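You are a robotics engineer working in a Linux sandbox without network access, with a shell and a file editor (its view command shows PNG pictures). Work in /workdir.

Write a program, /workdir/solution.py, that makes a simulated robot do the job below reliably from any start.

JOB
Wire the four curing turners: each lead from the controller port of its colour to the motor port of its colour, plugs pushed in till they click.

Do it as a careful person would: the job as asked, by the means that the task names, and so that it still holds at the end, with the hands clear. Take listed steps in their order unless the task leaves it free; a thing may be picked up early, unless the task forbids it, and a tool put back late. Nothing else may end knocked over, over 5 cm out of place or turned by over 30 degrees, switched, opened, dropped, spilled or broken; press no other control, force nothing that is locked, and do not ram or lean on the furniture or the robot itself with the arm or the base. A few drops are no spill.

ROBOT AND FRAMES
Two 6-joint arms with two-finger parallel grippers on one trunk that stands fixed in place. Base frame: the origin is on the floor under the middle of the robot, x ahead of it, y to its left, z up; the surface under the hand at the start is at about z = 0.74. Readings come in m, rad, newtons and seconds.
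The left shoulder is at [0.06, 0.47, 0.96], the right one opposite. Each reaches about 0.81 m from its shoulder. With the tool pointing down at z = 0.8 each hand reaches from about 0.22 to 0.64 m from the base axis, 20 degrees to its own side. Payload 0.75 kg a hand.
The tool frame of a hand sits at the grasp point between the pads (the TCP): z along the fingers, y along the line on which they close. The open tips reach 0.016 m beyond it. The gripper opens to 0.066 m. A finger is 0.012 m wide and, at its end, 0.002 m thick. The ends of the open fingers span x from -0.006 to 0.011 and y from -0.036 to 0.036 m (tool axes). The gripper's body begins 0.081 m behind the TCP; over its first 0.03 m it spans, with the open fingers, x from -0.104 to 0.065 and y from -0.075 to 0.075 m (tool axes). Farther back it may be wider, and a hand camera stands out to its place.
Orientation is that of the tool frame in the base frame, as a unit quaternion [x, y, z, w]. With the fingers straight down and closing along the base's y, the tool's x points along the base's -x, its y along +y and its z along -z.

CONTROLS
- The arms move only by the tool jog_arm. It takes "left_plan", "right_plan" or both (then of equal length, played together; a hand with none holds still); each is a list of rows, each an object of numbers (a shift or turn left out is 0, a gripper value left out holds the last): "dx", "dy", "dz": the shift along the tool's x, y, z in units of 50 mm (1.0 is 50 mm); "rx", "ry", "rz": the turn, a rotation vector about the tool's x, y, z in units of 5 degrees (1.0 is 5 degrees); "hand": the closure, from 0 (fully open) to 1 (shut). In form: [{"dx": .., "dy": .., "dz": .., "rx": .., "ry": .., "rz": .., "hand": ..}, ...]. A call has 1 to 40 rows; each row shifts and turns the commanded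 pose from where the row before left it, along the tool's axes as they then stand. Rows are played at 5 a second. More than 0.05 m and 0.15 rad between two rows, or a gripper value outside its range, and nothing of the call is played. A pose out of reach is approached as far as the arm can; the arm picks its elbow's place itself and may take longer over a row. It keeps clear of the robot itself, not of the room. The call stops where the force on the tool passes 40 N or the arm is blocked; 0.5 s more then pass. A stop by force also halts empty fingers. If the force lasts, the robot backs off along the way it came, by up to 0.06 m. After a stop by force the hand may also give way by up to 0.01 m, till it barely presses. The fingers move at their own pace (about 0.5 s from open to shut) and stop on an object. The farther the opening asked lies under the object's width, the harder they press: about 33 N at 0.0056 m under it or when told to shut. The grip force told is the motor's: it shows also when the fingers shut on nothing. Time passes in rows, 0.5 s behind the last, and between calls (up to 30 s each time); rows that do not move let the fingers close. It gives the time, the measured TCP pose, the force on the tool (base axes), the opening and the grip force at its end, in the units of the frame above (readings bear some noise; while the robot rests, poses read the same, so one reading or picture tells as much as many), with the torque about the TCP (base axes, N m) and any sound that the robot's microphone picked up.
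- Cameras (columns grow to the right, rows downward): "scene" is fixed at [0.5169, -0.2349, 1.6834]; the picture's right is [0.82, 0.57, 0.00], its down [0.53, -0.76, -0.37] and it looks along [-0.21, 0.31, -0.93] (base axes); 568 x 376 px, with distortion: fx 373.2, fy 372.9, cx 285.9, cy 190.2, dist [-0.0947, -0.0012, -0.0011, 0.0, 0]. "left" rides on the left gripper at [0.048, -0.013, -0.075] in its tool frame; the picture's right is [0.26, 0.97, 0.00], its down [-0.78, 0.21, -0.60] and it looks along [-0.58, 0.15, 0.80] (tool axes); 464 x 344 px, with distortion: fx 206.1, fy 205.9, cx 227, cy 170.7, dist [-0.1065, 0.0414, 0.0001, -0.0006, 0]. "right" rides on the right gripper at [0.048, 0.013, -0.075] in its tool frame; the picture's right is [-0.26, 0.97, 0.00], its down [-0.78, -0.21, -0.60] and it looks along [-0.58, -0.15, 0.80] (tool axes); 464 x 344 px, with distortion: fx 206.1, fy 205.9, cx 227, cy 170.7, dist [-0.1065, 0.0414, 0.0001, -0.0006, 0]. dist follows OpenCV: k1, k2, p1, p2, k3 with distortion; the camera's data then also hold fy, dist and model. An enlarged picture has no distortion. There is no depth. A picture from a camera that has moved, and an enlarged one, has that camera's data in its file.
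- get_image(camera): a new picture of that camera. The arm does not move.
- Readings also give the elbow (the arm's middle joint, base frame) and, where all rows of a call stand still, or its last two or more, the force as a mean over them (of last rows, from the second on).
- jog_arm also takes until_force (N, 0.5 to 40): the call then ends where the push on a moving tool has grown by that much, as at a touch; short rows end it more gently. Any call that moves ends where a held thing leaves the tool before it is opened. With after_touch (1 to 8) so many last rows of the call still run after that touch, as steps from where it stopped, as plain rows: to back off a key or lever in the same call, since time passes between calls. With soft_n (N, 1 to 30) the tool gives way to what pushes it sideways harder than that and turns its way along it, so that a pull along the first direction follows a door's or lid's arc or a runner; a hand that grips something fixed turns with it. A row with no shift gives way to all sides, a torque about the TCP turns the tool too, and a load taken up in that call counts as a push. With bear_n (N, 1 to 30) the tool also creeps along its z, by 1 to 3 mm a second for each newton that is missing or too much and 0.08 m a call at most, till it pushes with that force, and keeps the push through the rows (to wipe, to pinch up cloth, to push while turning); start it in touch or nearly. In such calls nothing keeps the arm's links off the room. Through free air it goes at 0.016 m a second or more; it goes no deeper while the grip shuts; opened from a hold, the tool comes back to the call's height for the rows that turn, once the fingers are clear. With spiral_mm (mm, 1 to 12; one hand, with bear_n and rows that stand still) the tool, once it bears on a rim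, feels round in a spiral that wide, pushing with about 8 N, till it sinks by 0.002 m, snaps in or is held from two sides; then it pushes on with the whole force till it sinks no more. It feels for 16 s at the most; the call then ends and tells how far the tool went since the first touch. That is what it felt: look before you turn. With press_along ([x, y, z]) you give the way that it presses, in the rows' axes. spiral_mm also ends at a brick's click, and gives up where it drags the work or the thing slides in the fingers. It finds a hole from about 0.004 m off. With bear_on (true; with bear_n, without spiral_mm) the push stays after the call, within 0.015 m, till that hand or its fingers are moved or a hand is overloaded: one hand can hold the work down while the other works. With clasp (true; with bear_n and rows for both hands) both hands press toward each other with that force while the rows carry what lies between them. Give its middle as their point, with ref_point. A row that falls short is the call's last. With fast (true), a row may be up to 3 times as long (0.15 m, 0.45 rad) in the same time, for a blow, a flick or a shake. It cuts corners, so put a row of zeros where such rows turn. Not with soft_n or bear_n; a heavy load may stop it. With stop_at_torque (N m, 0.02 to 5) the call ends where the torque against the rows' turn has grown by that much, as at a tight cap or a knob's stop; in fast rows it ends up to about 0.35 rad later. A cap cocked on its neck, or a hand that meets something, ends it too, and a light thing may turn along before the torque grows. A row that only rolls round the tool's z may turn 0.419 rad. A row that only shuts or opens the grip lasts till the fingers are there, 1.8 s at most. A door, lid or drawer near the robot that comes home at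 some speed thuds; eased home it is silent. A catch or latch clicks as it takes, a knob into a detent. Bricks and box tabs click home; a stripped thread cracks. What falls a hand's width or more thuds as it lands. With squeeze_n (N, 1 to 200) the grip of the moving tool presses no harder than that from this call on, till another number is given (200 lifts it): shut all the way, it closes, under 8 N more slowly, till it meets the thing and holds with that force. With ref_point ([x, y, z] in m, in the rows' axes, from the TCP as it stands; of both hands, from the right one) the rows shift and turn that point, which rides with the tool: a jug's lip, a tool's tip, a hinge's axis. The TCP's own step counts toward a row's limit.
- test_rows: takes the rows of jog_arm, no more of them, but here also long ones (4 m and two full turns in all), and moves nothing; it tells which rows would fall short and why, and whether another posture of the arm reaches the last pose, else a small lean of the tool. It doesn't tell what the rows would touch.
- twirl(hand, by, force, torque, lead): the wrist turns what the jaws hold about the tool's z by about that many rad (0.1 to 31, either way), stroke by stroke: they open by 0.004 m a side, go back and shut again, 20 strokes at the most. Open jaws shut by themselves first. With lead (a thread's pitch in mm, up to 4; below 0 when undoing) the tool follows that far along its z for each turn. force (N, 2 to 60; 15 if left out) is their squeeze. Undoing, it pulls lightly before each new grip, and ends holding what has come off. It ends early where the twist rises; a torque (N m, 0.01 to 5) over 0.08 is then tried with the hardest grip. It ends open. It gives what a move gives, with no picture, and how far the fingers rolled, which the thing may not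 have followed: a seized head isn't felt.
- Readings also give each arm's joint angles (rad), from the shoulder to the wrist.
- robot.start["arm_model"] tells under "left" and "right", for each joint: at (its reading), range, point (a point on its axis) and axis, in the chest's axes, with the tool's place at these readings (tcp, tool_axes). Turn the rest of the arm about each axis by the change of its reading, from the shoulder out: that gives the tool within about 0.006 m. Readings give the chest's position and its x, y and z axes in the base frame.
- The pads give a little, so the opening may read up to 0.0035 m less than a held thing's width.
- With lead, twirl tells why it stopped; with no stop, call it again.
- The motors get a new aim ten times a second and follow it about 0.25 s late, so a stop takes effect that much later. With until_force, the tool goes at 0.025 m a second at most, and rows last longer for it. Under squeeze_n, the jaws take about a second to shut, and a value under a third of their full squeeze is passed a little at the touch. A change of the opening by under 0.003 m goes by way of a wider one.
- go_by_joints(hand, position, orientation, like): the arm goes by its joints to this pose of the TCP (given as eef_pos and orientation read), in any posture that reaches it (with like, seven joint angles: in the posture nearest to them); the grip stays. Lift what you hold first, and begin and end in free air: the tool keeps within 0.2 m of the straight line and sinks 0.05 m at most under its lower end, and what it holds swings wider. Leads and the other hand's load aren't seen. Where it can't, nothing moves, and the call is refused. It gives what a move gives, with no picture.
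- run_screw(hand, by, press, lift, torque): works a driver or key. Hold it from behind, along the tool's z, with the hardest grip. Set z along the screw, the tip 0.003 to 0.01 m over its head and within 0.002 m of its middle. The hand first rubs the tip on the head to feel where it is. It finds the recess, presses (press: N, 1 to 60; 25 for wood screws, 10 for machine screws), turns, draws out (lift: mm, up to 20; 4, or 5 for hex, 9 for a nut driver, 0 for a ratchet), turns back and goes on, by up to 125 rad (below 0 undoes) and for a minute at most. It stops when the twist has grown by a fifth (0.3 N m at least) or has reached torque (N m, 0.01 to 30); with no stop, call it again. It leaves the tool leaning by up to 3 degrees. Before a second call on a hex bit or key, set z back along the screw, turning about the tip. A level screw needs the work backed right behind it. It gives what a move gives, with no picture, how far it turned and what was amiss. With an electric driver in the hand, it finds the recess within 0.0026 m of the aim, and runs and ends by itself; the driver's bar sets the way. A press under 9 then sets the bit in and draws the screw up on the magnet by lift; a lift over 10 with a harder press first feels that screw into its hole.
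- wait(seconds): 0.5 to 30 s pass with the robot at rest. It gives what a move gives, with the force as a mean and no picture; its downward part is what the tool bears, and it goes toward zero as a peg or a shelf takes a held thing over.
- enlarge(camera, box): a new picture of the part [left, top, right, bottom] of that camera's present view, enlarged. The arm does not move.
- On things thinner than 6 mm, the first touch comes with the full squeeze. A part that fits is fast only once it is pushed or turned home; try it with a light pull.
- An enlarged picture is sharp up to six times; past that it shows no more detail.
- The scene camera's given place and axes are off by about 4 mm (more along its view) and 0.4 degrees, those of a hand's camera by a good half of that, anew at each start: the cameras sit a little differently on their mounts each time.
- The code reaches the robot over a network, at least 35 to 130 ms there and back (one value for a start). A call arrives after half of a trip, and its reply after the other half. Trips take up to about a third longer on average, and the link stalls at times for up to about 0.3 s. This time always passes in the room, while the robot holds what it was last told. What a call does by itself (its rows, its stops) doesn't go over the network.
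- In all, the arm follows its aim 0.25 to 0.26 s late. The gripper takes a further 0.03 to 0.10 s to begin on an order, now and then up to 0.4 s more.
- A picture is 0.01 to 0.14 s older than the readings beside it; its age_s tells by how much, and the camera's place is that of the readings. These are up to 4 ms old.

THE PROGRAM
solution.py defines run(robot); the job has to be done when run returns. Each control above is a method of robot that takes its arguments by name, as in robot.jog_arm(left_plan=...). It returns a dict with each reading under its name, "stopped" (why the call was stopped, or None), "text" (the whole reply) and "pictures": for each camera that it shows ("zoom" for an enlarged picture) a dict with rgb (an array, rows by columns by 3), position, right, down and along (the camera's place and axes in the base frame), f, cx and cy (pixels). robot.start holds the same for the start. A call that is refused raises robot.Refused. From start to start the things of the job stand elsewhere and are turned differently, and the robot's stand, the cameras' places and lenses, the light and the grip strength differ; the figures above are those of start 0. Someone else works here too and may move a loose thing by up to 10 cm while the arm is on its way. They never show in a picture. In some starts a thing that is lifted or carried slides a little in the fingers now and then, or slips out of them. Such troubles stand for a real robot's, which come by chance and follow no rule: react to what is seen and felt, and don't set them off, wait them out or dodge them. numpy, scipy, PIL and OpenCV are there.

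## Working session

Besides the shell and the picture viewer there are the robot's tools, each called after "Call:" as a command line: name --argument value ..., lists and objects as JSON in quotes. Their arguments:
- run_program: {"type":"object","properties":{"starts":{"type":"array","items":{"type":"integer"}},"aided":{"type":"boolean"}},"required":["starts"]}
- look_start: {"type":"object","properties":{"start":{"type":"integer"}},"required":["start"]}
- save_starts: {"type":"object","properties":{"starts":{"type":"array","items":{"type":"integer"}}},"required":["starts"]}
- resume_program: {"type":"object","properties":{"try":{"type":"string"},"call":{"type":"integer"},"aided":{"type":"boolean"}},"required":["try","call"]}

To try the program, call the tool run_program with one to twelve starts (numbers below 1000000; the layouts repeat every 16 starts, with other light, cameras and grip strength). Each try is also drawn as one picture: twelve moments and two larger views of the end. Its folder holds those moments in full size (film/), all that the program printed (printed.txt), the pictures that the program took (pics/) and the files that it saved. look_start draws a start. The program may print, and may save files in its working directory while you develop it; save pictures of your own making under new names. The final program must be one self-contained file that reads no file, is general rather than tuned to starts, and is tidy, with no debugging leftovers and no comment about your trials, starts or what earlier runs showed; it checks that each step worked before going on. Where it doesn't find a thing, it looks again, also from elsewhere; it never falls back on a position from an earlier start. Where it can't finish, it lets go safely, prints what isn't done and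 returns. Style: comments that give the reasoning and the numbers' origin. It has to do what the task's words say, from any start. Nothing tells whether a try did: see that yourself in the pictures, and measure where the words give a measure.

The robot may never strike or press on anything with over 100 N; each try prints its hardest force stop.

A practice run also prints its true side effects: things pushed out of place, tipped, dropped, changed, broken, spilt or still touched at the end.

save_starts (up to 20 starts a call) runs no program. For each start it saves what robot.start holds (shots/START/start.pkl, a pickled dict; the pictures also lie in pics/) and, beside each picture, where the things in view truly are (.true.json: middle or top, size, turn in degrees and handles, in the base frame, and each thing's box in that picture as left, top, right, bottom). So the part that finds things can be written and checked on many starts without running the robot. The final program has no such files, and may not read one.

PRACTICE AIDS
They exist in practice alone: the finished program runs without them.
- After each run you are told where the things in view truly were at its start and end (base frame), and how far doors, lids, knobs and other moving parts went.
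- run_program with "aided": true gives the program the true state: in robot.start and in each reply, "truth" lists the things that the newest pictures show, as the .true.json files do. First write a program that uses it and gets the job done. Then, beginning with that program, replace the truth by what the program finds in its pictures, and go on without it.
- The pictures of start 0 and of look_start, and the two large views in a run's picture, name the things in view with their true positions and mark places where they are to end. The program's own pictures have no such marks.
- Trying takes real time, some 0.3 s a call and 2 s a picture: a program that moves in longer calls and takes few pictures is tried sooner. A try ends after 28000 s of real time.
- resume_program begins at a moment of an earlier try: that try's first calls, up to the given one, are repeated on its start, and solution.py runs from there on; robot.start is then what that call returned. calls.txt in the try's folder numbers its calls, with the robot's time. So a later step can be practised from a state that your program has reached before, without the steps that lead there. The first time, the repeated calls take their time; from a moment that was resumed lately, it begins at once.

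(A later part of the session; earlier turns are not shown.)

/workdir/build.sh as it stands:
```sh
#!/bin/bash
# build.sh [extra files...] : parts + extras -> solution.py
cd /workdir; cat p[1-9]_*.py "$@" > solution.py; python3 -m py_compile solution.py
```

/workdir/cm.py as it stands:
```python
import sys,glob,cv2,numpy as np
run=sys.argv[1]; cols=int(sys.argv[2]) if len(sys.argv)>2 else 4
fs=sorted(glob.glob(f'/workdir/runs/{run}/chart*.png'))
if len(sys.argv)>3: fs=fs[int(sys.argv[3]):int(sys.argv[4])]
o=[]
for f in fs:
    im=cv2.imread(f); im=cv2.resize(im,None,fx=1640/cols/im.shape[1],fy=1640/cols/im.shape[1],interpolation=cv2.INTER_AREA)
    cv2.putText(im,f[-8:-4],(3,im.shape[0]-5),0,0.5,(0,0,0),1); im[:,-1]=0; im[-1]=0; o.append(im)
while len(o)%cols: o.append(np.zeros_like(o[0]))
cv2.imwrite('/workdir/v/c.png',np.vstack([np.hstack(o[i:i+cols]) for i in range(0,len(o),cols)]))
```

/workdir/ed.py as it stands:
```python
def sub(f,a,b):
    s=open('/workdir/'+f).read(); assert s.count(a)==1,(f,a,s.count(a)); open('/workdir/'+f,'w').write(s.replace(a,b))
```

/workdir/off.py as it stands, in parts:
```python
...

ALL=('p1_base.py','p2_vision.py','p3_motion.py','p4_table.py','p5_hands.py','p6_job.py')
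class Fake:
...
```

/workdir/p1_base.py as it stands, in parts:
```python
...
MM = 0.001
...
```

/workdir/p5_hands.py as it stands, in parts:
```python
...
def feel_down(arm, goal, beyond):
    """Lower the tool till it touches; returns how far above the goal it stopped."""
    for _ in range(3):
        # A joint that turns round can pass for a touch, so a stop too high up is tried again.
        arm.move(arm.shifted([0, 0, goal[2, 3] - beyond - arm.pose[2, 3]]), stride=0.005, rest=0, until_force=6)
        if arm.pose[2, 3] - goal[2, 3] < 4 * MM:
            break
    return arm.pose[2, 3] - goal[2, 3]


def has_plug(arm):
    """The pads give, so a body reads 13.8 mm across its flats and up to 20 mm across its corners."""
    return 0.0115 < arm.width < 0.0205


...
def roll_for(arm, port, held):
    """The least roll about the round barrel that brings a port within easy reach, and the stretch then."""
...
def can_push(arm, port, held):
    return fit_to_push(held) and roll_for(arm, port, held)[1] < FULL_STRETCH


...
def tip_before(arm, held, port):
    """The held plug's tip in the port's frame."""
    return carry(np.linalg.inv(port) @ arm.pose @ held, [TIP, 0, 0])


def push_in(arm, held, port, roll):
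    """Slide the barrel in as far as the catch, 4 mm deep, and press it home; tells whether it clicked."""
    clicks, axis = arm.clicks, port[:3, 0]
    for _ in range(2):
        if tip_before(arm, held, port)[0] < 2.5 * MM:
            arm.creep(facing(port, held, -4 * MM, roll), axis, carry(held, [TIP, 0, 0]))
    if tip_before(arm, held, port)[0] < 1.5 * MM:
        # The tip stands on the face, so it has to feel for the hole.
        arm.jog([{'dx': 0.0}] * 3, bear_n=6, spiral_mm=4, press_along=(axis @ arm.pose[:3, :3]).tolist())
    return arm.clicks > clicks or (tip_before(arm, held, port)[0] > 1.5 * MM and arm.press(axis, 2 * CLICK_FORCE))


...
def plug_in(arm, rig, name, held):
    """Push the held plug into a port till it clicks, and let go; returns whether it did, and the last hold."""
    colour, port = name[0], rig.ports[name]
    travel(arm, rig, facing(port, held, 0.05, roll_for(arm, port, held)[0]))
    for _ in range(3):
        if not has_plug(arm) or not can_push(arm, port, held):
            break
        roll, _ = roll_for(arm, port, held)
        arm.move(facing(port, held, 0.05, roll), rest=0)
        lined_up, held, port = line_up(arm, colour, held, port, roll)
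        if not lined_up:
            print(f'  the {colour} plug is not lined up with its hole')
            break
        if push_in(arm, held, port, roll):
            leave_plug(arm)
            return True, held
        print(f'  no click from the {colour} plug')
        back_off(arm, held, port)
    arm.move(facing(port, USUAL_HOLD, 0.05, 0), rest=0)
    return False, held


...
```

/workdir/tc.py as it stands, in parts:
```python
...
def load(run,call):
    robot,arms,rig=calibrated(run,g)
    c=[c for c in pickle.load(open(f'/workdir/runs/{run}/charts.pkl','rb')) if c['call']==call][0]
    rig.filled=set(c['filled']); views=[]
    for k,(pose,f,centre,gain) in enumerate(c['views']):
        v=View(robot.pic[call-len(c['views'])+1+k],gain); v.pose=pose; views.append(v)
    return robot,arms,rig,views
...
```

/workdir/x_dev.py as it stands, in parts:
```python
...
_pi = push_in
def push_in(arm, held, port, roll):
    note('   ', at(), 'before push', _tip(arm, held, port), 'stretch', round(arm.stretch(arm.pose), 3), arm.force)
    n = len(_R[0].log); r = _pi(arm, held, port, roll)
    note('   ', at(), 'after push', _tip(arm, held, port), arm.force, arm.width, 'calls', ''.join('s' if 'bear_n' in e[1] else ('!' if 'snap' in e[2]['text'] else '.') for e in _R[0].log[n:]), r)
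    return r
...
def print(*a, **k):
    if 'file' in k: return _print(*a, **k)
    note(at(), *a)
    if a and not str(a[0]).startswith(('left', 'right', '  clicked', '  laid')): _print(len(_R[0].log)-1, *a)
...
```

```bash
cd /workdir && cat runs/02[234]_*/notes.txt | grep "after push" | sed 's/.*calls //' | sort | uniq -c | sort -rn; python3 - <<'E'
import glob,re,pickle,numpy as np
np.set_printoptions(suppress=True,linewidth=200,precision=1)
for r in sorted(glob.glob('runs/02[234]_*')):
    ls=open(r+'/notes.txt').read().splitlines()
    b=None
    for l in ls:
        if 'before push' in l: b=l
        if 'after push' in l and ('s' in l.split('calls')[1].split()[0] or 'False' in l):
            n0=int(re.search(r'\[(\d+)',b).group(1)); n1=int(re.search(r'\[(\d+)',l).group(1))
            L=pickle.load(open(r+'/log.pkl','rb'))
            hand='left' if 'left_plan' in L[n0+1][1] else 'right'
            print(r[5:],hand,re.sub(' +',' ',b.strip())[:75],'|',l.split('calls')[1])
            p0=np.array(L[n0][2][hand+'_eef_pos'])
            for i in range(n0,n1+1):
                t=L[i][2].get('truth')
                print('     ',i,(np.array(L[i][2][hand+'_eef_pos'])-p0)*1000,L[i][2][hand+'_force'],'S' if 'bear_n' in L[i][1] else '', L[i][2]['stopped'] and 'stop')
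E
```

```text
    208 ..!. True
     62 .!. True
      7 ..s True
      5 ..s False
      4 ..! True
      2 ..s. False
      1 ..s.. False
      1 ..s.!. True
      1 ..s.! True
      1 ..s!. True
022_start100 left [404 p112] before push [-2.7 -1.3 0.4] [ 0. 1. -0.] stretch 0.49 [-5.6 4.7  |  ..s True
      404 [0. 0. 0.] [-5.6, 4.7, 2.7]  None
      405 [ 3.9  0.7 -1.7] [-14.1, 9.9, 5.6]  None
      406 [ 4.1  0.7 -1.7] [-13.6, 9.6, 6.8]  None
      407 [12.3  0.7 -4.4] [-0.6, 0.9, 1.4] S stop
022_start102 right [337 p94] before push [-2.6 1.1 0.6] [24. -0. -0.] stretch 0.559 [ -9.8 -14 |  ..s False
      337 [0. 0. 0.] [-9.8, -14.8, 3.0]  None
      338 [ 2.7  1.6 -0.9] [-10.6, -14.5, 3.7]  None
      339 [ 2.8  1.6 -1.1] [-12.3, -15.7, 2.3]  None
      340 [ 6.2  3.1 -3.2] [-19.1, -2.6, -4.8] S None
022_start105 right [117 p38] before push [-2.6 0.6 0.9] [12. 1. 0.] stretch 0.53 [-5.9 -4.7 2. |  ..s True
      117 [0. 0. 0.] [-5.9, -4.7, 2.5]  None
      118 [ 2.6 -0.3 -2.7] [-12.3, -12.1, 3.3]  None
      119 [ 3.   0.  -2.8] [-18.1, -15.5, 7.3]  None
      120 [11.9 -0.4 -1.4] [-1.4, -0.7, -0.2] S stop
022_start105 left [362 p101] before push [-3. -0.7 -0.3] [-0. -0. 0.] stretch 0.52 [-9.3 9.4  |  ..s True
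      362 [0. 0. 0.] [-9.3, 9.4, 2.2]  None
      363 [ 3.2 -1.4  0.4] [-13.6, 12.7, 4.5]  None
      364 [ 3.5 -1.6  0.3] [-18.0, 14.7, 6.3]  None
      365 [11.8 -0.4  0.8] [-1.6, 1.1, 0.9] S stop
022_start109 left [280 p78] before push [-3.9 0.8 -0.2] [-6. 1. -0.] stretch 0.531 [-9.4 9.9  |  ..s True
      280 [0. 0. 0.] [-9.4, 9.9, 2.2]  None
      281 [ 4.4 -1.6 -0.8] [-14.5, 11.8, 5.5]  None
      282 [ 4.6 -1.8 -0.9] [-17.4, 14.9, 6.6]  None
      283 [12.3 -1.5  0.7] [-0.7, 2.1, 0.2] S stop
022_start97 right [215 p64] before push [-3.9 0.1 -0.1] [ 9. 1. -0.] stretch 0.537 [-8.3 -9.8 |  ..s.. False
      215 [0. 0. 0.] [-8.3, -9.8, 2.4]  None
      216 [ 3.9  0.7 -0.9] [-9.2, -11.2, 4.4]  None
      217 [ 4.2  1.2 -1. ] [-13.2, -14.4, 4.7]  None
      218 [ 9.6  0.3 -3.5] [-1.1, -2.9, 0.8] S stop
      219 [10.3  0.  -3.1] [-25.5, -18.4, -4.1]  None
      220 [11.1  1.  -2.6] [-0.1, -0.6, 2.4]  stop
023_start118 right [179 p54] before push [-2.1 0.5 -0.1] [ 0. -0. 0.] stretch 0.481 [-7.6 -9.1 |  ..s!. True
      179 [0. 0. 0.] [-7.6, -9.1, 2.7]  None
      180 [ 2.   1.  -0.4] [-10.2, -10.1, 3.6]  None
      181 [ 2.4  1.1 -0.3] [-12.6, -11.2, 5.1]  None
      182 [ 9.9 -0.7 -1.9] [1.8, 0.7, -0.4] S stop
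      183 [11.7 -0.9 -1.2] [-23.7, -15.4, -5.0]  None
      184 [11.7 -0.7 -1.5] [4.0, 5.4, 1.9]  None
023_start122 right [153 p48] before push [-2.7 0.1 -0.5] [6. 0. 0.] stretch 0.536 [-8.7 -9.2 2 |  ..s.! True
      153 [0. 0. 0.] [-8.7, -9.2, 2.5]  None
      154 [3.9 1.1 0.3] [-11.2, -11.1, 3.6]  None
      155 [4.2 1.2 0.3] [-13.7, -13.8, 5.2]  None
      156 [11.2  0.5 -3.9] [1.7, 2.1, 0.0] S stop
      157 [11.5 -0.5 -3. ] [-32.5, -21.4, -2.3]  None
      158 [14.3  0.7 -2.6] [2.5, 2.0, -1.2]  stop
023_start126 left [341 p98] before push [-5.9 0. 0.3] [-21. -0. -0.] stretch 0.543 [-10.6 9.6 |  ..s False
      341 [0. 0. 0.] [-10.6, 9.6, 2.9]  None
      342 [ 6.6 -2.1 -1.5] [-12.7, 10.7, 2.1]  None
      343 [ 6.9 -2.9 -1.4] [-8.6, 7.8, 2.1]  None
      344 [ 8.3 -3.7  0.6] [7.6, -8.1, 0.1] S stop
024_start118 right [178 p54] before push [-2.8 -1. 0.5] [-0. 0. -0.] stretch 0.48 [-5.4 -7.2 3 |  ..s True
      178 [0. 0. 0.] [-5.4, -7.2, 3.2]  None
      179 [ 4.   1.1 -0.7] [-11.5, -11.8, 5.4]  None
      180 [ 4.4  1.  -0.5] [-13.5, -12.7, 7.3]  None
      181 [11.1  1.  -0.3] [0.3, 0.0, 1.2] S stop
024_start130 left [270 p76] before push [-2.2 -1.1 0.7] [-0. 1. -0.] stretch 0.512 [-7.3 9.7  |  ..s. False
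      270 [0. 0. 0.] [-7.3, 9.7, 2.1]  None
      271 [ 2.5 -1.  -0.9] [-9.1, 11.1, 3.8]  None
      272 [ 2.7 -1.1 -1.2] [-15.1, 13.5, 6.5]  None
      273 [ 4.2 -0.5 -6.7] [-18.4, 7.9, 0.0] S None
      274 [ 4.1 -1.3 -6.2] [0.5, -1.1, -0.1]  stop
024_start133 left [326 p93] before push [-3.8 -1.2 -0.9] [-24. 0. -0.] stretch 0.576 [-12.4 1 |  ..s False
      326 [0. 0. 0.] [-12.4, 14.2, 3.0]  None
      327 [ 4.3 -0.7  0.4] [-17.5, 19.3, 5.8]  None
      328 [ 4.4 -0.8  0.4] [-18.4, 19.6, 4.9]  None
      329 [ 4.5 -7.2 -7. ] [4.1, -21.3, -3.6] S None
024_start134 right [237 p70] before push [-4. -0.3 -0.5] [-0. 1. -0.] stretch 0.469 [-6.5 -8.  |  ..s True
      237 [0. 0. 0.] [-6.5, -8.0, 3.0]  None
      238 [ 5.1  0.8 -0.3] [-11.6, -11.1, 6.5]  None
      239 [ 5.5  0.8 -0.8] [-14.0, -13.8, 6.4]  None
      240 [13.9  0.3  2.6] [2.7, 2.9, 1.7] S stop
024_start134 right [512 p147] before push [-1.9 0.1 -0.4] [1. 2. 0.] stretch 0.535 [-4. -6.1 0 |  ..s True
      512 [0. 0. 0.] [-4.0, -6.1, 0.8]  None
      513 [1.9 0.4 0.4] [-10.3, -14.1, 3.1]  None
      514 [2.9 0.3 0.4] [-13.3, -17.3, 5.5]  None
      515 [11.5  0.2  2.7] [-1.4, -3.6, 0.1] S stop
024_start137 right [152 p48] before push [-3.1 -0.3 0.4] [12. 0. 0.] stretch 0.53 [ -8.7 -10.  |  ..s.!. True
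      152 [0. 0. 0.] [-8.7, -10.0, 2.8]  None
      153 [ 4.2  1.6 -1.4] [-13.9, -13.7, 4.5]  None
      154 [ 4.3  1.3 -1.4] [-15.0, -13.9, 6.2]  None
      155 [ 9.3  0.5 -2.6] [-5.3, -7.1, -0.3] S stop
      156 [10.3  0.1 -2.6] [-27.0, -16.5, -1.9]  None
      157 [13.9 -0.3 -1.6] [-29.5, -16.9, -6.5]  None
      158 [13.8  0.4 -2. ] [3.2, 3.8, 3.3]  None
024_start137 right [234 p69] before push [-2.9 -0.5 0.1] [24. -0. 0.] stretch 0.529 [-9.1 -8.7 |  ..s. False
      234 [0. 0. 0.] [-9.1, -8.7, 3.8]  None
      235 [ 2.8  3.3 -1.8] [-13.3, -12.2, 3.3]  None
      236 [ 2.9  3.6 -1.9] [-12.5, -9.5, 2.2]  None
      237 [7.2 1.1 0.2] [-29.2, -12.5, -3.0] S None
      238 [ 7.3  2.7 -0.7] [7.3, 6.5, -1.2]  stop
024_start137 right [248 p72] before push [-3.3 0.3 0.4] [21. 0. 0.] stretch 0.566 [-11.3 -12.6 |  ..s False
      248 [0. 0. 0.] [-11.3, -12.6, 2.5]  None
      249 [ 4.9 -0.7 -1.1] [-13.6, -12.2, 6.4]  None
      250 [ 4.9 -0.7 -1.1] [-21.4, -20.8, 6.7]  None
      251 [ 4.2 -0.4 -0.5] [6.6, 6.8, 3.3] S stop
024_start137 right [262 p75] before push [-2.7 -0.1 -0.2] [24. -0. 0.] stretch 0.564 [-11.8 -1 |  ..s False
      262 [0. 0. 0.] [-11.8, -10.2, 3.3]  None
      263 [2.2 2.  0.4] [-17.9, -14.6, 4.1]  None
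      264 [2.6 2.7 0.4] [-21.3, -17.8, 6.6]  None
      265 [ 0.6  5.2 -2.7] [5.2, 6.1, -0.9] S stop
```

```bash
cd /workdir && mkdir -p old/024 && cp p[1-6]_*.py old/024/ && python3 - <<'E'
from ed import sub
sub('p5_hands.py', '''def push_in(arm, held, port, roll):
    """Slide the barrel in as far as the catch, 4 mm deep, and press it home; tells whether it clicked."""
''', '''def push_in(arm, held, port, roll, feel):
    """Slide the barrel in as far as the catch, 4 mm deep, and press it home; tells whether it clicked.

    A tip that stands on the face is not pressed; with 'feel' it feels round for the hole.
    """
''')
sub('p5_hands.py', '''    if tip_before(arm, held, port)[0] < 1.5 * MM:
        # The tip stands on the face, so it has to feel for the hole.
''', '''    if feel and tip_before(arm, held, port)[0] < 1.5 * MM:
''')
sub('p5_hands.py', '''    for _ in range(3):
        if not has_plug(arm) or not can_push(arm, port, held):
            break
        roll, _ = roll_for(arm, port, held)
''', '''    # Feeling for the hole presses hard and can tip the plug in the fingers, so new approaches by sight come first.
    for feel in (False, False, True):
        if not has_plug(arm) or not can_push(arm, port, held):
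            break
        roll, _ = roll_for(arm, port, held)
''')
sub('p5_hands.py', "if push_in(arm, held, port, roll):", "if push_in(arm, held, port, roll, feel):")
sub('x_dev.py', "def push_in(arm, held, port, roll):", "def push_in(arm, held, port, roll, feel):")
sub('x_dev.py', "_pi(arm, held, port, roll)", "_pi(arm, held, port, roll, feel)")
import glob
for f in sorted(glob.glob('p[1-6]_*.py')):
    s=open(f).read().rstrip('\n')+'\n'+('' if f.startswith('p6') else '\n\n')
    open(f,'w').write(s)
E
./build.sh x_dev.py
```

```text
(no output)
```

Call:
run_program --starts '[137,136,138,140,141,142,144,146,148,149,150,159]' --aided true

```text
start 137: the program ran to its end; ended at 615 s after 448 calls; force stops 2, the hardest at 40 N; side effects: none; picture: runs/025_start137/film.png
truly, at the start (base frame, m): green lead middle [0.378, 0.209, 0.743]; green plug middle [0.457, 0.284, 0.747], turned -65.0 degrees; green plug middle [0.485, 0.224, 0.747], turned -65.0 degrees; blue lead middle [0.291, 0.037, 0.743]; blue plug middle [0.371, 0.112, 0.747], turned -64.0 degrees; blue plug middle [0.399, 0.052, 0.747], turned -64.0 degrees; yellow lead middle [0.367, -0.01, 0.746]; yellow plug middle [0.472, 0.031, 0.747], turned -88.0 degrees; yellow plug middle [0.474, -0.035, 0.747], turned -88.0 degrees; red lead middle [0.374, -0.256, 0.743]; red plug middle [0.471, -0.208, 0.747], turned -81.0 degrees; red plug middle [0.481, -0.273, 0.747], turned -81.0 degrees
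truly, at the end (base frame, m): green lead middle [0.413, -0.109, 0.763]; green plug middle [0.504, 0.005, 0.779], turned -89.0 degrees; green plug middle [0.505, -0.22, 0.78], turned -90.0 degrees; blue lead middle [0.403, -0.082, 0.758]; blue plug middle [0.504, -0.036, 0.779], turned -86.0 degrees; blue plug middle [0.505, -0.13, 0.78], turned -90.0 degrees; yellow lead middle [0.413, 0.157, 0.76]; yellow plug middle [0.504, 0.27, 0.78], turned -89.0 degrees; yellow plug middle [0.505, 0.045, 0.78], turned -90.0 degrees; red lead middle [0.403, 0.133, 0.759]; red plug middle [0.505, 0.18, 0.78], turned -90.0 degrees; red plug middle [0.504, 0.085, 0.779], turned -89.0 degrees
117   no click from the blue plug
129   no click from the blue plug
224   no click from the green plug
235   no click from the green plug
421 the green plug stands out of the controller by 1.7 mm
448 all four leads are wired

start 136: the program ran to its end; ended at 629 s after 452 calls; force stops 0; side effects: none; picture: runs/025_start136/film.png
truly, at the start (base frame, m): green lead middle [0.302, 0.192, 0.743]; green plug middle [0.405, 0.229, 0.747], turned -88.0 degrees; green plug middle [0.407, 0.163, 0.747], turned -88.0 degrees; blue lead middle [0.327, -0.023, 0.743]; blue plug middle [0.433, 0.017, 0.747], turned -88.0 degrees; blue plug middle [0.429, -0.049, 0.747], turned -88.0 degrees; yellow lead middle [0.336, -0.048, 0.744]; yellow plug middle [0.44, -0.016, 0.747], turned -90.0 degrees; yellow plug middle [0.44, -0.082, 0.747], turned -90.0 degrees; red lead middle [0.363, -0.197, 0.743]; red plug middle [0.469, -0.173, 0.747], turned -95.0 degrees; red plug middle [0.464, -0.239, 0.747], turned -95.0 degrees
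truly, at the end (base frame, m): green lead middle [0.414, -0.107, 0.763]; green plug middle [0.505, 0.005, 0.78], turned -90.0 degrees; green plug middle [0.505, -0.22, 0.78], turned -90.0 degrees; blue lead middle [0.404, -0.086, 0.758]; blue plug middle [0.505, -0.035, 0.78], turned -91.0 degrees; blue plug middle [0.505, -0.13, 0.78], turned -90.0 degrees; yellow lead middle [0.441, 0.168, 0.767]; yellow plug middle [0.505, 0.27, 0.78], turned 90.0 degrees; yellow plug middle [0.505, 0.045, 0.78], turned 90.0 degrees; red lead middle [0.403, 0.134, 0.76]; red plug middle [0.505, 0.18, 0.78], turned -90.0 degrees; red plug middle [0.505, 0.085, 0.78], turned -89.0 degrees
280   the yellow plug is not where it was seen
298 drew out yellow 0.02 share 0.00
304   the yellow plug is not where it was seen
318   no hold on the yellow cable
320 drew out yellow 0.02 share 0.00
452 all four leads are wired

start 138: the program ran to its end; ended at 536 s after 389 calls; force stops 0; side effects: none; picture: runs/025_start138/film.png
truly, at the start (base frame, m): green lead middle [0.286, 0.178, 0.743]; green plug middle [0.35, 0.267, 0.747], turned -53.0 degrees; green plug middle [0.39, 0.214, 0.747], turned -54.0 degrees; blue lead middle [0.345, 0.085, 0.744]; blue plug middle [0.464, 0.108, 0.747], turned -93.0 degrees; blue plug middle [0.431, 0.057, 0.747], turned -85.0 degrees; yellow lead middle [0.36, -0.028, 0.743]; yellow plug middle [0.468, -0.014, 0.747], turned -96.0 degrees; yellow plug middle [0.457, -0.074, 0.747], turned -99.0 degrees; red lead middle [0.309, -0.242, 0.743]; red plug middle [0.387, -0.166, 0.747], turned -63.0 degrees; red plug middle [0.417, -0.225, 0.747], turned -63.0 degrees
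truly, at the end (base frame, m): green lead middle [0.414, -0.107, 0.764]; green plug middle [0.505, 0.005, 0.78], turned -90.0 degrees; green plug middle [0.505, -0.22, 0.78], turned -90.0 degrees; blue lead middle [0.403, -0.083, 0.759]; blue plug middle [0.505, -0.035, 0.78], turned -90.0 degrees; blue plug middle [0.505, -0.13, 0.78], turned -90.0 degrees; yellow lead middle [0.416, 0.158, 0.758]; yellow plug middle [0.504, 0.27, 0.781], turned -89.0 degrees; yellow plug middle [0.505, 0.045, 0.78], turned -90.0 degrees; red lead middle [0.403, 0.133, 0.759]; red plug middle [0.505, 0.18, 0.78], turned -90.0 degrees; red plug middle [0.505, 0.085, 0.78], turned -90.0 degrees
389 all four leads are wired

start 140: the program ran to its end; ended at 545 s after 409 calls; force stops 0; side effects: none; picture: runs/025_start140/film.png
truly, at the start (base frame, m): green lead middle [0.326, 0.367, 0.743]; green plug middle [0.435, 0.373, 0.747], turned -105.0 degrees; green plug middle [0.418, 0.309, 0.747], turned -105.0 degrees; blue lead middle [0.329, 0.177, 0.743]; blue plug middle [0.42, 0.229, 0.747], turned -74.0 degrees; blue plug middle [0.441, 0.172, 0.747], turned -82.0 degrees; yellow lead middle [0.323, 0.04, 0.743]; yellow plug middle [0.432, 0.062, 0.747], turned -94.0 degrees; yellow plug middle [0.421, -0.002, 0.747], turned -100.0 degrees; red lead middle [0.336, -0.074, 0.743]; red plug middle [0.445, -0.067, 0.747], turned -104.0 degrees; red plug middle [0.428, -0.131, 0.747], turned -105.0 degrees
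truly, at the end (base frame, m): green lead middle [0.413, -0.008, 0.765]; green plug middle [0.505, 0.105, 0.78], turned -90.0 degrees; green plug middle [0.505, -0.12, 0.78], turned -90.0 degrees; blue lead middle [0.403, 0.015, 0.759]; blue plug middle [0.505, 0.065, 0.78], turned -90.0 degrees; blue plug middle [0.505, -0.03, 0.78], turned -90.0 degrees; yellow lead middle [0.416, 0.259, 0.758]; yellow plug middle [0.505, 0.37, 0.78], turned -90.0 degrees; yellow plug middle [0.505, 0.145, 0.781], turned -90.0 degrees; red lead middle [0.403, 0.234, 0.759]; red plug middle [0.505, 0.28, 0.78], turned -90.0 degrees; red plug middle [0.505, 0.185, 0.78], turned -90.0 degrees
117   no click from the blue plug
129   no click from the blue plug
409 all four leads are wired

start 141: the program ran to its end; ended at 572 s after 405 calls; force stops 0; side effects: none; picture: runs/025_start141/film.png
truly, at the start (base frame, m): green lead middle [0.352, 0.267, 0.743]; green plug middle [0.428, 0.345, 0.747], turned -62.0 degrees; green plug middle [0.459, 0.287, 0.747], turned -62.0 degrees; blue lead middle [0.318, 0.201, 0.745]; blue plug middle [0.423, 0.228, 0.747], turned -94.0 degrees; blue plug middle [0.42, 0.161, 0.747], turned -94.0 degrees; yellow lead middle [0.359, 0.115, 0.743]; yellow plug middle [0.467, 0.107, 0.747], turned -112.0 degrees; yellow plug middle [0.443, 0.046, 0.747], turned -111.0 degrees; red lead middle [0.365, -0.045, 0.743]; red plug middle [0.467, -0.006, 0.747], turned -87.0 degrees; red plug middle [0.47, -0.072, 0.747], turned -87.0 degrees
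truly, at the end (base frame, m): green lead middle [0.413, -0.059, 0.762]; green plug middle [0.505, 0.055, 0.78], turned -89.0 degrees; green plug middle [0.505, -0.17, 0.78], turned -90.0 degrees; blue lead middle [0.403, -0.035, 0.757]; blue plug middle [0.505, 0.015, 0.78], turned -90.0 degrees; blue plug middle [0.505, -0.08, 0.78], turned -91.0 degrees; yellow lead middle [0.416, 0.208, 0.758]; yellow plug middle [0.505, 0.32, 0.78], turned -90.0 degrees; yellow plug middle [0.504, 0.095, 0.78], turned -89.0 degrees; red lead middle [0.403, 0.183, 0.759]; red plug middle [0.505, 0.23, 0.78], turned -90.0 degrees; red plug middle [0.505, 0.135, 0.78], turned -90.0 degrees
405 all four leads are wired

start 142: the program ran to its end; ended at 626 s after 429 calls; force stops 0; side effects: none; picture: runs/025_start142/film.png
truly, at the start (base frame, m): green lead middle [0.327, 0.194, 0.743]; green plug middle [0.431, 0.229, 0.747], turned -89.0 degrees; green plug middle [0.432, 0.163, 0.747], turned -89.0 degrees; blue lead middle [0.37, 0.073, 0.743]; blue plug middle [0.477, 0.093, 0.747], turned -97.0 degrees; blue plug middle [0.469, 0.027, 0.747], turned -97.0 degrees; yellow lead middle [0.371, -0.085, 0.743]; yellow plug middle [0.47, -0.044, 0.747], turned -84.0 degrees; yellow plug middle [0.479, -0.109, 0.747], turned -87.0 degrees; red lead middle [0.353, -0.207, 0.743]; red plug middle [0.464, -0.218, 0.747], turned -112.0 degrees; red plug middle [0.435, -0.277, 0.747], turned -115.0 degrees
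truly, at the end (base frame, m): green lead middle [0.414, -0.157, 0.763]; green plug middle [0.505, -0.045, 0.779], turned -90.0 degrees; green plug middle [0.505, -0.27, 0.78], turned -90.0 degrees; blue lead middle [0.403, -0.132, 0.758]; blue plug middle [0.505, -0.085, 0.78], turned -91.0 degrees; blue plug middle [0.505, -0.18, 0.78], turned -90.0 degrees; yellow lead middle [0.416, 0.108, 0.758]; yellow plug middle [0.505, 0.22, 0.78], turned -90.0 degrees; yellow plug middle [0.505, -0.005, 0.78], turned -90.0 degrees; red lead middle [0.403, 0.083, 0.759]; red plug middle [0.505, 0.13, 0.78], turned -90.0 degrees; red plug middle [0.505, 0.035, 0.779], turned -90.0 degrees
429 all four leads are wired

start 144: the program ran to its end; ended at 644 s after 477 calls; force stops 0; side effects: none; picture: runs/025_start144/film.png
truly, at the start (base frame, m): green lead middle [0.37, 0.199, 0.744]; green plug middle [0.47, 0.241, 0.747], turned -85.0 degrees; green plug middle [0.476, 0.175, 0.747], turned -86.0 degrees; blue lead middle [0.341, 0.121, 0.744]; blue plug middle [0.45, 0.125, 0.748], turned -106.0 degrees; blue plug middle [0.432, 0.061, 0.747], turned -106.0 degrees; yellow lead middle [0.306, -0.048, 0.743]; yellow plug middle [0.413, -0.031, 0.747], turned -99.0 degrees; yellow plug middle [0.403, -0.097, 0.747], turned -99.0 degrees; red lead middle [0.296, -0.219, 0.743]; red plug middle [0.384, -0.155, 0.747], turned -72.0 degrees; red plug middle [0.405, -0.218, 0.747], turned -72.0 degrees
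truly, at the end (base frame, m): green lead middle [0.414, -0.106, 0.763]; green plug middle [0.505, 0.005, 0.78], turned -90.0 degrees; green plug middle [0.505, -0.22, 0.78], turned -90.0 degrees; blue lead middle [0.404, -0.08, 0.757]; blue plug middle [0.504, -0.036, 0.78], turned -87.0 degrees; blue plug middle [0.505, -0.13, 0.78], turned -91.0 degrees; yellow lead middle [0.416, 0.158, 0.758]; yellow plug middle [0.505, 0.27, 0.78], turned -90.0 degrees; yellow plug middle [0.505, 0.045, 0.78], turned -90.0 degrees; red lead middle [0.403, 0.134, 0.759]; red plug middle [0.505, 0.18, 0.78], turned -90.0 degrees; red plug middle [0.505, 0.085, 0.78], turned -90.0 degrees
135   the blue plug is not lined up with its hole
187   lifting its lead clear
276   no click from the green plug
477 all four leads are wired

start 146: the program ran to its end; ended at 545 s after 387 calls; force stops 0; side effects: none; picture: runs/025_start146/film.png
truly, at the start (base frame, m): green lead middle [0.302, 0.301, 0.743]; green plug middle [0.4, 0.348, 0.747], turned -82.0 degrees; green plug middle [0.409, 0.282, 0.747], turned -82.0 degrees; blue lead middle [0.282, 0.133, 0.743]; blue plug middle [0.389, 0.152, 0.747], turned -97.0 degrees; blue plug middle [0.381, 0.087, 0.747], turned -97.0 degrees; yellow lead middle [0.3, -0.073, 0.743]; yellow plug middle [0.379, -0.002, 0.747], turned -60.0 degrees; yellow plug middle [0.412, -0.059, 0.747], turned -60.0 degrees; red lead middle [0.249, -0.189, 0.743]; red plug middle [0.337, -0.125, 0.747], turned -72.0 degrees; red plug middle [0.358, -0.188, 0.747], turned -72.0 degrees
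truly, at the end (base frame, m): green lead middle [0.363, -0.058, 0.765]; green plug middle [0.455, 0.055, 0.78], turned -89.0 degrees; green plug middle [0.455, -0.17, 0.78], turned -90.0 degrees; blue lead middle [0.353, -0.031, 0.759]; blue plug middle [0.455, 0.015, 0.78], turned -90.0 degrees; blue plug middle [0.455, -0.08, 0.78], turned -90.0 degrees; yellow lead middle [0.365, 0.211, 0.758]; yellow plug middle [0.455, 0.32, 0.78], turned -90.0 degrees; yellow plug middle [0.454, 0.095, 0.781], turned -89.0 degrees; red lead middle [0.353, 0.185, 0.759]; red plug middle [0.455, 0.23, 0.78], turned -90.0 degrees; red plug middle [0.455, 0.135, 0.78], turned -89.0 degrees
387 all four leads are wired

start 148: the program ran to its end; ended at 759 s after 530 calls; force stops 0; side effects: none; picture: runs/025_start148/film.png
truly, at the start (base frame, m): green lead middle [0.324, 0.243, 0.744]; green plug middle [0.41, 0.312, 0.747], turned -70.0 degrees; green plug middle [0.431, 0.249, 0.747], turned -69.0 degrees; blue lead middle [0.346, 0.147, 0.744]; blue plug middle [0.454, 0.162, 0.747], turned -99.0 degrees; blue plug middle [0.443, 0.098, 0.747], turned -100.0 degrees; yellow lead middle [0.319, 0.005, 0.743]; yellow plug middle [0.422, 0.04, 0.747], turned -89.0 degrees; yellow plug middle [0.424, -0.026, 0.747], turned -89.0 degrees; red lead middle [0.262, -0.112, 0.743]; red plug middle [0.37, -0.097, 0.747], turned -100.0 degrees; red plug middle [0.358, -0.162, 0.747], turned -100.0 degrees
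truly, at the end (base frame, m): green lead middle [0.414, -0.059, 0.762]; green plug middle [0.505, 0.055, 0.78], turned -90.0 degrees; green plug middle [0.505, -0.17, 0.78], turned -90.0 degrees; blue lead middle [0.404, -0.031, 0.757]; blue plug middle [0.505, 0.015, 0.78], turned -90.0 degrees; blue plug middle [0.505, -0.08, 0.78], turned -90.0 degrees; yellow lead middle [0.416, 0.208, 0.758]; yellow plug middle [0.505, 0.32, 0.78], turned -90.0 degrees; yellow plug middle [0.505, 0.095, 0.78], turned -89.0 degrees; red lead middle [0.403, 0.183, 0.759]; red plug middle [0.505, 0.23, 0.78], turned -90.0 degrees; red plug middle [0.505, 0.135, 0.78], turned -90.0 degrees
155   lifting its lead clear
177   no hold on the green cable
179 drew out green 0.024 share 0.84
195   no hold on the green cable
197 drew out green 0.048 share 0.87
212 drew out green 0.06 share 0.85
225   no hold on the green cable
227 drew out green 0.084 share 0.79
293   a finger stopped 14 mm above the table
530 all four leads are wired

start 149: the program ran to its end; ended at 604 s after 410 calls; force stops 2, the hardest at 40 N; side effects: none; picture: runs/025_start149/film.png
truly, at the start (base frame, m): green lead middle [0.342, 0.074, 0.743]; green plug middle [0.424, 0.14, 0.747], turned -62.0 degrees; green plug middle [0.455, 0.082, 0.747], turned -62.0 degrees; blue lead middle [0.302, -0.032, 0.743]; blue plug middle [0.396, 0.025, 0.747], turned -77.0 degrees; blue plug middle [0.411, -0.04, 0.747], turned -76.0 degrees; yellow lead middle [0.283, -0.13, 0.744]; yellow plug middle [0.39, -0.11, 0.748], turned -95.0 degrees; yellow plug middle [0.382, -0.174, 0.747], turned -98.0 degrees; red lead middle [0.356, -0.303, 0.743]; red plug middle [0.459, -0.267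, 0.747], turned -88.0 degrees; red plug middle [0.461, -0.333, 0.747], turned -88.0 degrees
truly, at the end (base frame, m): green lead middle [0.414, -0.204, 0.764]; green plug middle [0.505, -0.095, 0.78], turned -91.0 degrees; green plug middle [0.504, -0.32, 0.781], turned -90.0 degrees; blue lead middle [0.404, -0.176, 0.758]; blue plug middle [0.504, -0.134, 0.78], turned -92.0 degrees; blue plug middle [0.505, -0.23, 0.78], turned -90.0 degrees; yellow lead middle [0.416, 0.059, 0.758]; yellow plug middle [0.505, 0.17, 0.78], turned -90.0 degrees; yellow plug middle [0.505, -0.055, 0.78], turned -90.0 degrees; red lead middle [0.403, 0.036, 0.759]; red plug middle [0.505, 0.08, 0.78], turned -90.0 degrees; red plug middle [0.505, -0.015, 0.78], turned -89.0 degrees
131   a finger stopped 15 mm above the table
272   no click from the yellow plug
410 all four leads are wired

start 150: the program ran to its end; ended at 498 s after 349 calls; force stops 1, the hardest at 40 N; side effects: none; picture: runs/025_start150/film.png
truly, at the start (base frame, m): green lead middle [0.278, 0.116, 0.745]; green plug middle [0.374, 0.166, 0.747], turned -78.0 degrees; green plug middle [0.387, 0.103, 0.748], turned -84.0 degrees; blue lead middle [0.284, 0.041, 0.743]; blue plug middle [0.393, 0.04, 0.747], turned -107.0 degrees; blue plug middle [0.373, -0.022, 0.747], turned -107.0 degrees; yellow lead middle [0.292, -0.149, 0.743]; yellow plug middle [0.4, -0.134, 0.747], turned -100.0 degrees; yellow plug middle [0.389, -0.199, 0.747], turned -100.0 degrees; red lead middle [0.292, -0.346, 0.743]; red plug middle [0.398, -0.319, 0.747], turned -93.0 degrees; red plug middle [0.394, -0.385, 0.747], turned -93.0 degrees
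truly, at the end (base frame, m): green lead middle [0.363, -0.208, 0.764]; green plug middle [0.455, -0.095, 0.78], turned -90.0 degrees; green plug middle [0.455, -0.32, 0.78], turned -91.0 degrees; blue lead middle [0.354, -0.177, 0.758]; blue plug middle [0.455, -0.135, 0.78], turned -91.0 degrees; blue plug middle [0.455, -0.23, 0.78], turned -90.0 degrees; yellow lead middle [0.366, 0.058, 0.758]; yellow plug middle [0.455, 0.17, 0.78], turned -89.0 degrees; yellow plug middle [0.455, -0.055, 0.78], turned -90.0 degrees; red lead middle [0.353, 0.034, 0.759]; red plug middle [0.454, 0.08, 0.779], turned -90.0 degrees; red plug middle [0.455, -0.015, 0.78], turned -90.0 degrees
349 all four leads are wired

start 159: the program ran to its end; ended at 597 s after 413 calls; force stops 0; side effects: none; picture: runs/025_start159/film.png
truly, at the start (base frame, m): green lead middle [0.295, 0.231, 0.745]; green plug middle [0.404, 0.255, 0.747], turned -94.0 degrees; green plug middle [0.393, 0.191, 0.747], turned -96.0 degrees; blue lead middle [0.293, 0.12, 0.744]; blue plug middle [0.402, 0.111, 0.747], turned -114.0 degrees; blue plug middle [0.377, 0.049, 0.747], turned -112.0 degrees; yellow lead middle [0.365, -0.006, 0.75]; yellow plug middle [0.465, 0.037, 0.747], turned -84.0 degrees; yellow plug middle [0.473, -0.028, 0.747], turned -84.0 degrees; red lead middle [0.356, -0.053, 0.743]; red plug middle [0.464, -0.072, 0.747], turned -118.0 degrees; red plug middle [0.433, -0.13, 0.747], turned -118.0 degrees
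truly, at the end (base frame, m): green lead middle [0.414, -0.106, 0.762]; green plug middle [0.505, 0.005, 0.78], turned -90.0 degrees; green plug middle [0.505, -0.22, 0.78], turned -91.0 degrees; blue lead middle [0.404, -0.082, 0.757]; blue plug middle [0.505, -0.035, 0.78], turned -90.0 degrees; blue plug middle [0.505, -0.13, 0.78], turned -90.0 degrees; yellow lead middle [0.414, 0.158, 0.763]; yellow plug middle [0.505, 0.27, 0.78], turned -89.0 degrees; yellow plug middle [0.504, 0.045, 0.78], turned -90.0 degrees; red lead middle [0.403, 0.134, 0.76]; red plug middle [0.505, 0.18, 0.78], turned -90.0 degrees; red plug middle [0.505, 0.085, 0.78], turned -90.0 degrees
136   lifting its lead clear
413 all four leads are wired
```

View /workdir/runs/025_start136/film.png

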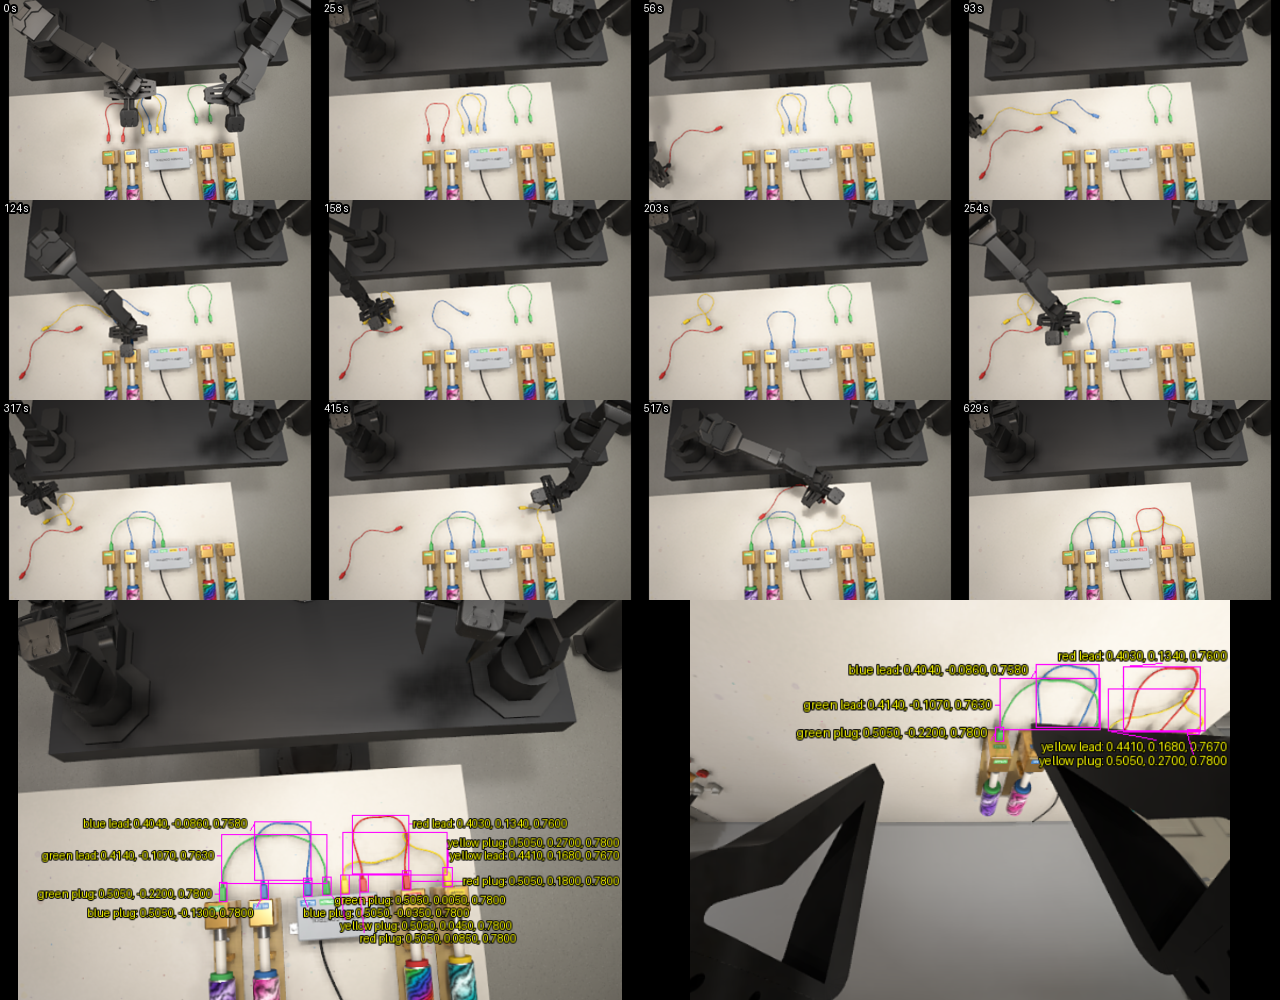

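```bash
cd /workdir && python3 cm.py 025_start136 4 && cp v/c.png v/c1.png && python3 cm.py 025_start148 4 3 15 && cp v/c.png v/c2.png; cat runs/025_*/notes.txt | grep "after push" | sed 's/.*calls //' | sort | uniq -c | sort -rn; grep -A2 -B3 "passed its limit" runs/025_start1{49,50}/notes.txt | sed 's/  */ /g' | cut -c14-200; grep "inspect" runs/025_start1{37,44}/notes.txt | sed 's/  */ /g' | cut -c14-
```

```text
     74 ..!. True
     18 .!. True
      8 .. False
      3 ..! True
      1 ..s.! True
t149/notes.txt- [278 p81] sight plug 0.93 moved [ 0.1 -0. -0. ] 0 port 0.50 0.55 moved [ 0.3 -0. 0. ] tip [-20.6 -0.2 -0.1] [-24. 1. 0.]
t149/notes.txt- [280 p82] sight plug 0.98 moved [-0.3 0. 0.2] -0 port 0.55 0.48 moved [-0.4 0.2 -0.2] tip [-13.9 -1.5 -0.8] [-24. -0. -0.]
t149/notes.txt- [283 p82] before push [-3.1 0.2 0.2] [-24. 0. 0.] stretch 0.574 [-13.2 15.4 3. ]
t149/notes.txt: [286] ['heard: snap', 'stopped in row 7 (left hand): the force on the tool passed its limit at 40 N (the readings are from after the ']
t149/notes.txt- [286 p82] after push [ 8.5 -0.1 0.8] [-24. 1. 1.] [-1.5 1.9 2.6] 0.0136 calls ..! True
t149/notes.txt-[288 p82] clicked into the controller

t149/notes.txt- [382 p107] sight plug 0.83 moved [ 0.1 -0. -0. ] -0 port 0.55 0.53 moved [1.2 0. 0.3] tip [-23.1 -0.9 0.5] [-24. 0. 0.]
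t149/notes.txt- [384 p108] sight plug 0.91 moved [ 0.8 0.1 -0.5] -1 port 0.55 0.55 moved [-0.3 0.3 -0.2] tip [-9.7 -0.7 -0.9] [-24. -1. 0.]
t149/notes.txt- [386 p108] before push [-3.8 0.1 -0.4] [-24. 0. 0.] stretch 0.535 [-9.7 9.9 2.8]
t149/notes.txt: [389] ['heard: snap', 'stopped in row 7 (left hand): the force on the tool passed its limit at 40 N (the readings are from after the ']
t149/notes.txt- [389 p108] after push [ 9.2 -0.1 0.1] [-24. 1. 1.] [-0.4 0. 2.3] 0.0138 calls ..! True
t149/notes.txt-[391 p108] clicked into the controller

t150/notes.txt- [291 p83] sight plug 0.96 moved [ 0.2 -0.1 -0.1] -1 port 0.50 0.74 moved [-0.8 0.1 0.2] tip [-10. -1.2 1.2] [24. -0. -1.]
t150/notes.txt- [294 p83] before push [-3.6 1. 0.2] [24. 0. 0.] stretch 0.561 [ -8. -10.6 2.2]
t150/notes.txt- [297] ['heard: snap']
t150/notes.txt: [298] ['stopped in row 3 (right hand): the force on the tool passed its limit at 40 N (the readings are from after the']
t150/notes.txt- [298 p83] after push [8.9 0.4 0.1] [24. 1. -1.] [6.6 9.8 3.7] 0.0135 calls ..!. True
t150/notes.txt-[300 p83] clicked into the motor
t137/notes.txt: [421 p114] inspect left ('green', 'controller') 1.7 label 1.00 plug 0.96
t137/notes.txt: [432 p115] inspect left ('green', 'controller') 1.2 label 1.00 plug 0.99
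t137/notes.txt: [434 p116] inspect left ('yellow', 'controller') 0.2 label 1.00 plug 0.99
t137/notes.txt: [436 p117] inspect left ('red', 'controller') 0.5 label 1.00 plug 1.00
t137/notes.txt: [438 p118] inspect left ('red', 'motor') -0.1 label 0.93 plug 1.00
t137/notes.txt: [440 p119] inspect left ('yellow', 'motor') 0.1 label 0.80 plug 0.93
t137/notes.txt: [443 p120] inspect right ('green', 'motor') 0.1 label 1.00 plug 0.99
t137/notes.txt: [445 p121] inspect right ('blue', 'motor') 0.3 label 1.00 plug 0.96
t137/notes.txt: [447 p122] inspect right ('blue', 'controller') 0.9 label 1.00 plug 1.00
t144/notes.txt: [461 p123] inspect left ('green', 'controller') 0.0 label 1.00 plug 0.96
t144/notes.txt: [463 p124] inspect left ('yellow', 'controller') 0.2 label 1.00 plug 0.95
t144/notes.txt: [465 p125] inspect left ('red', 'controller') 0.0 label 1.00 plug 0.99
t144/notes.txt: [467 p126] inspect left ('red', 'motor') 0.1 label 0.93 plug 0.97
t144/notes.txt: [469 p127] inspect left ('yellow', 'motor') 0.0 label 0.95 plug 0.97
t144/notes.txt: [472 p128] inspect right ('green', 'motor') -0.0 label 1.00 plug 0.99
t144/notes.txt: [474 p129] inspect right ('blue', 'motor') 0.4 label 1.00 plug 1.00
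t144/notes.txt: [476 p130] inspect right ('blue', 'controller') 0.4 label 1.00 plug 1.00
```

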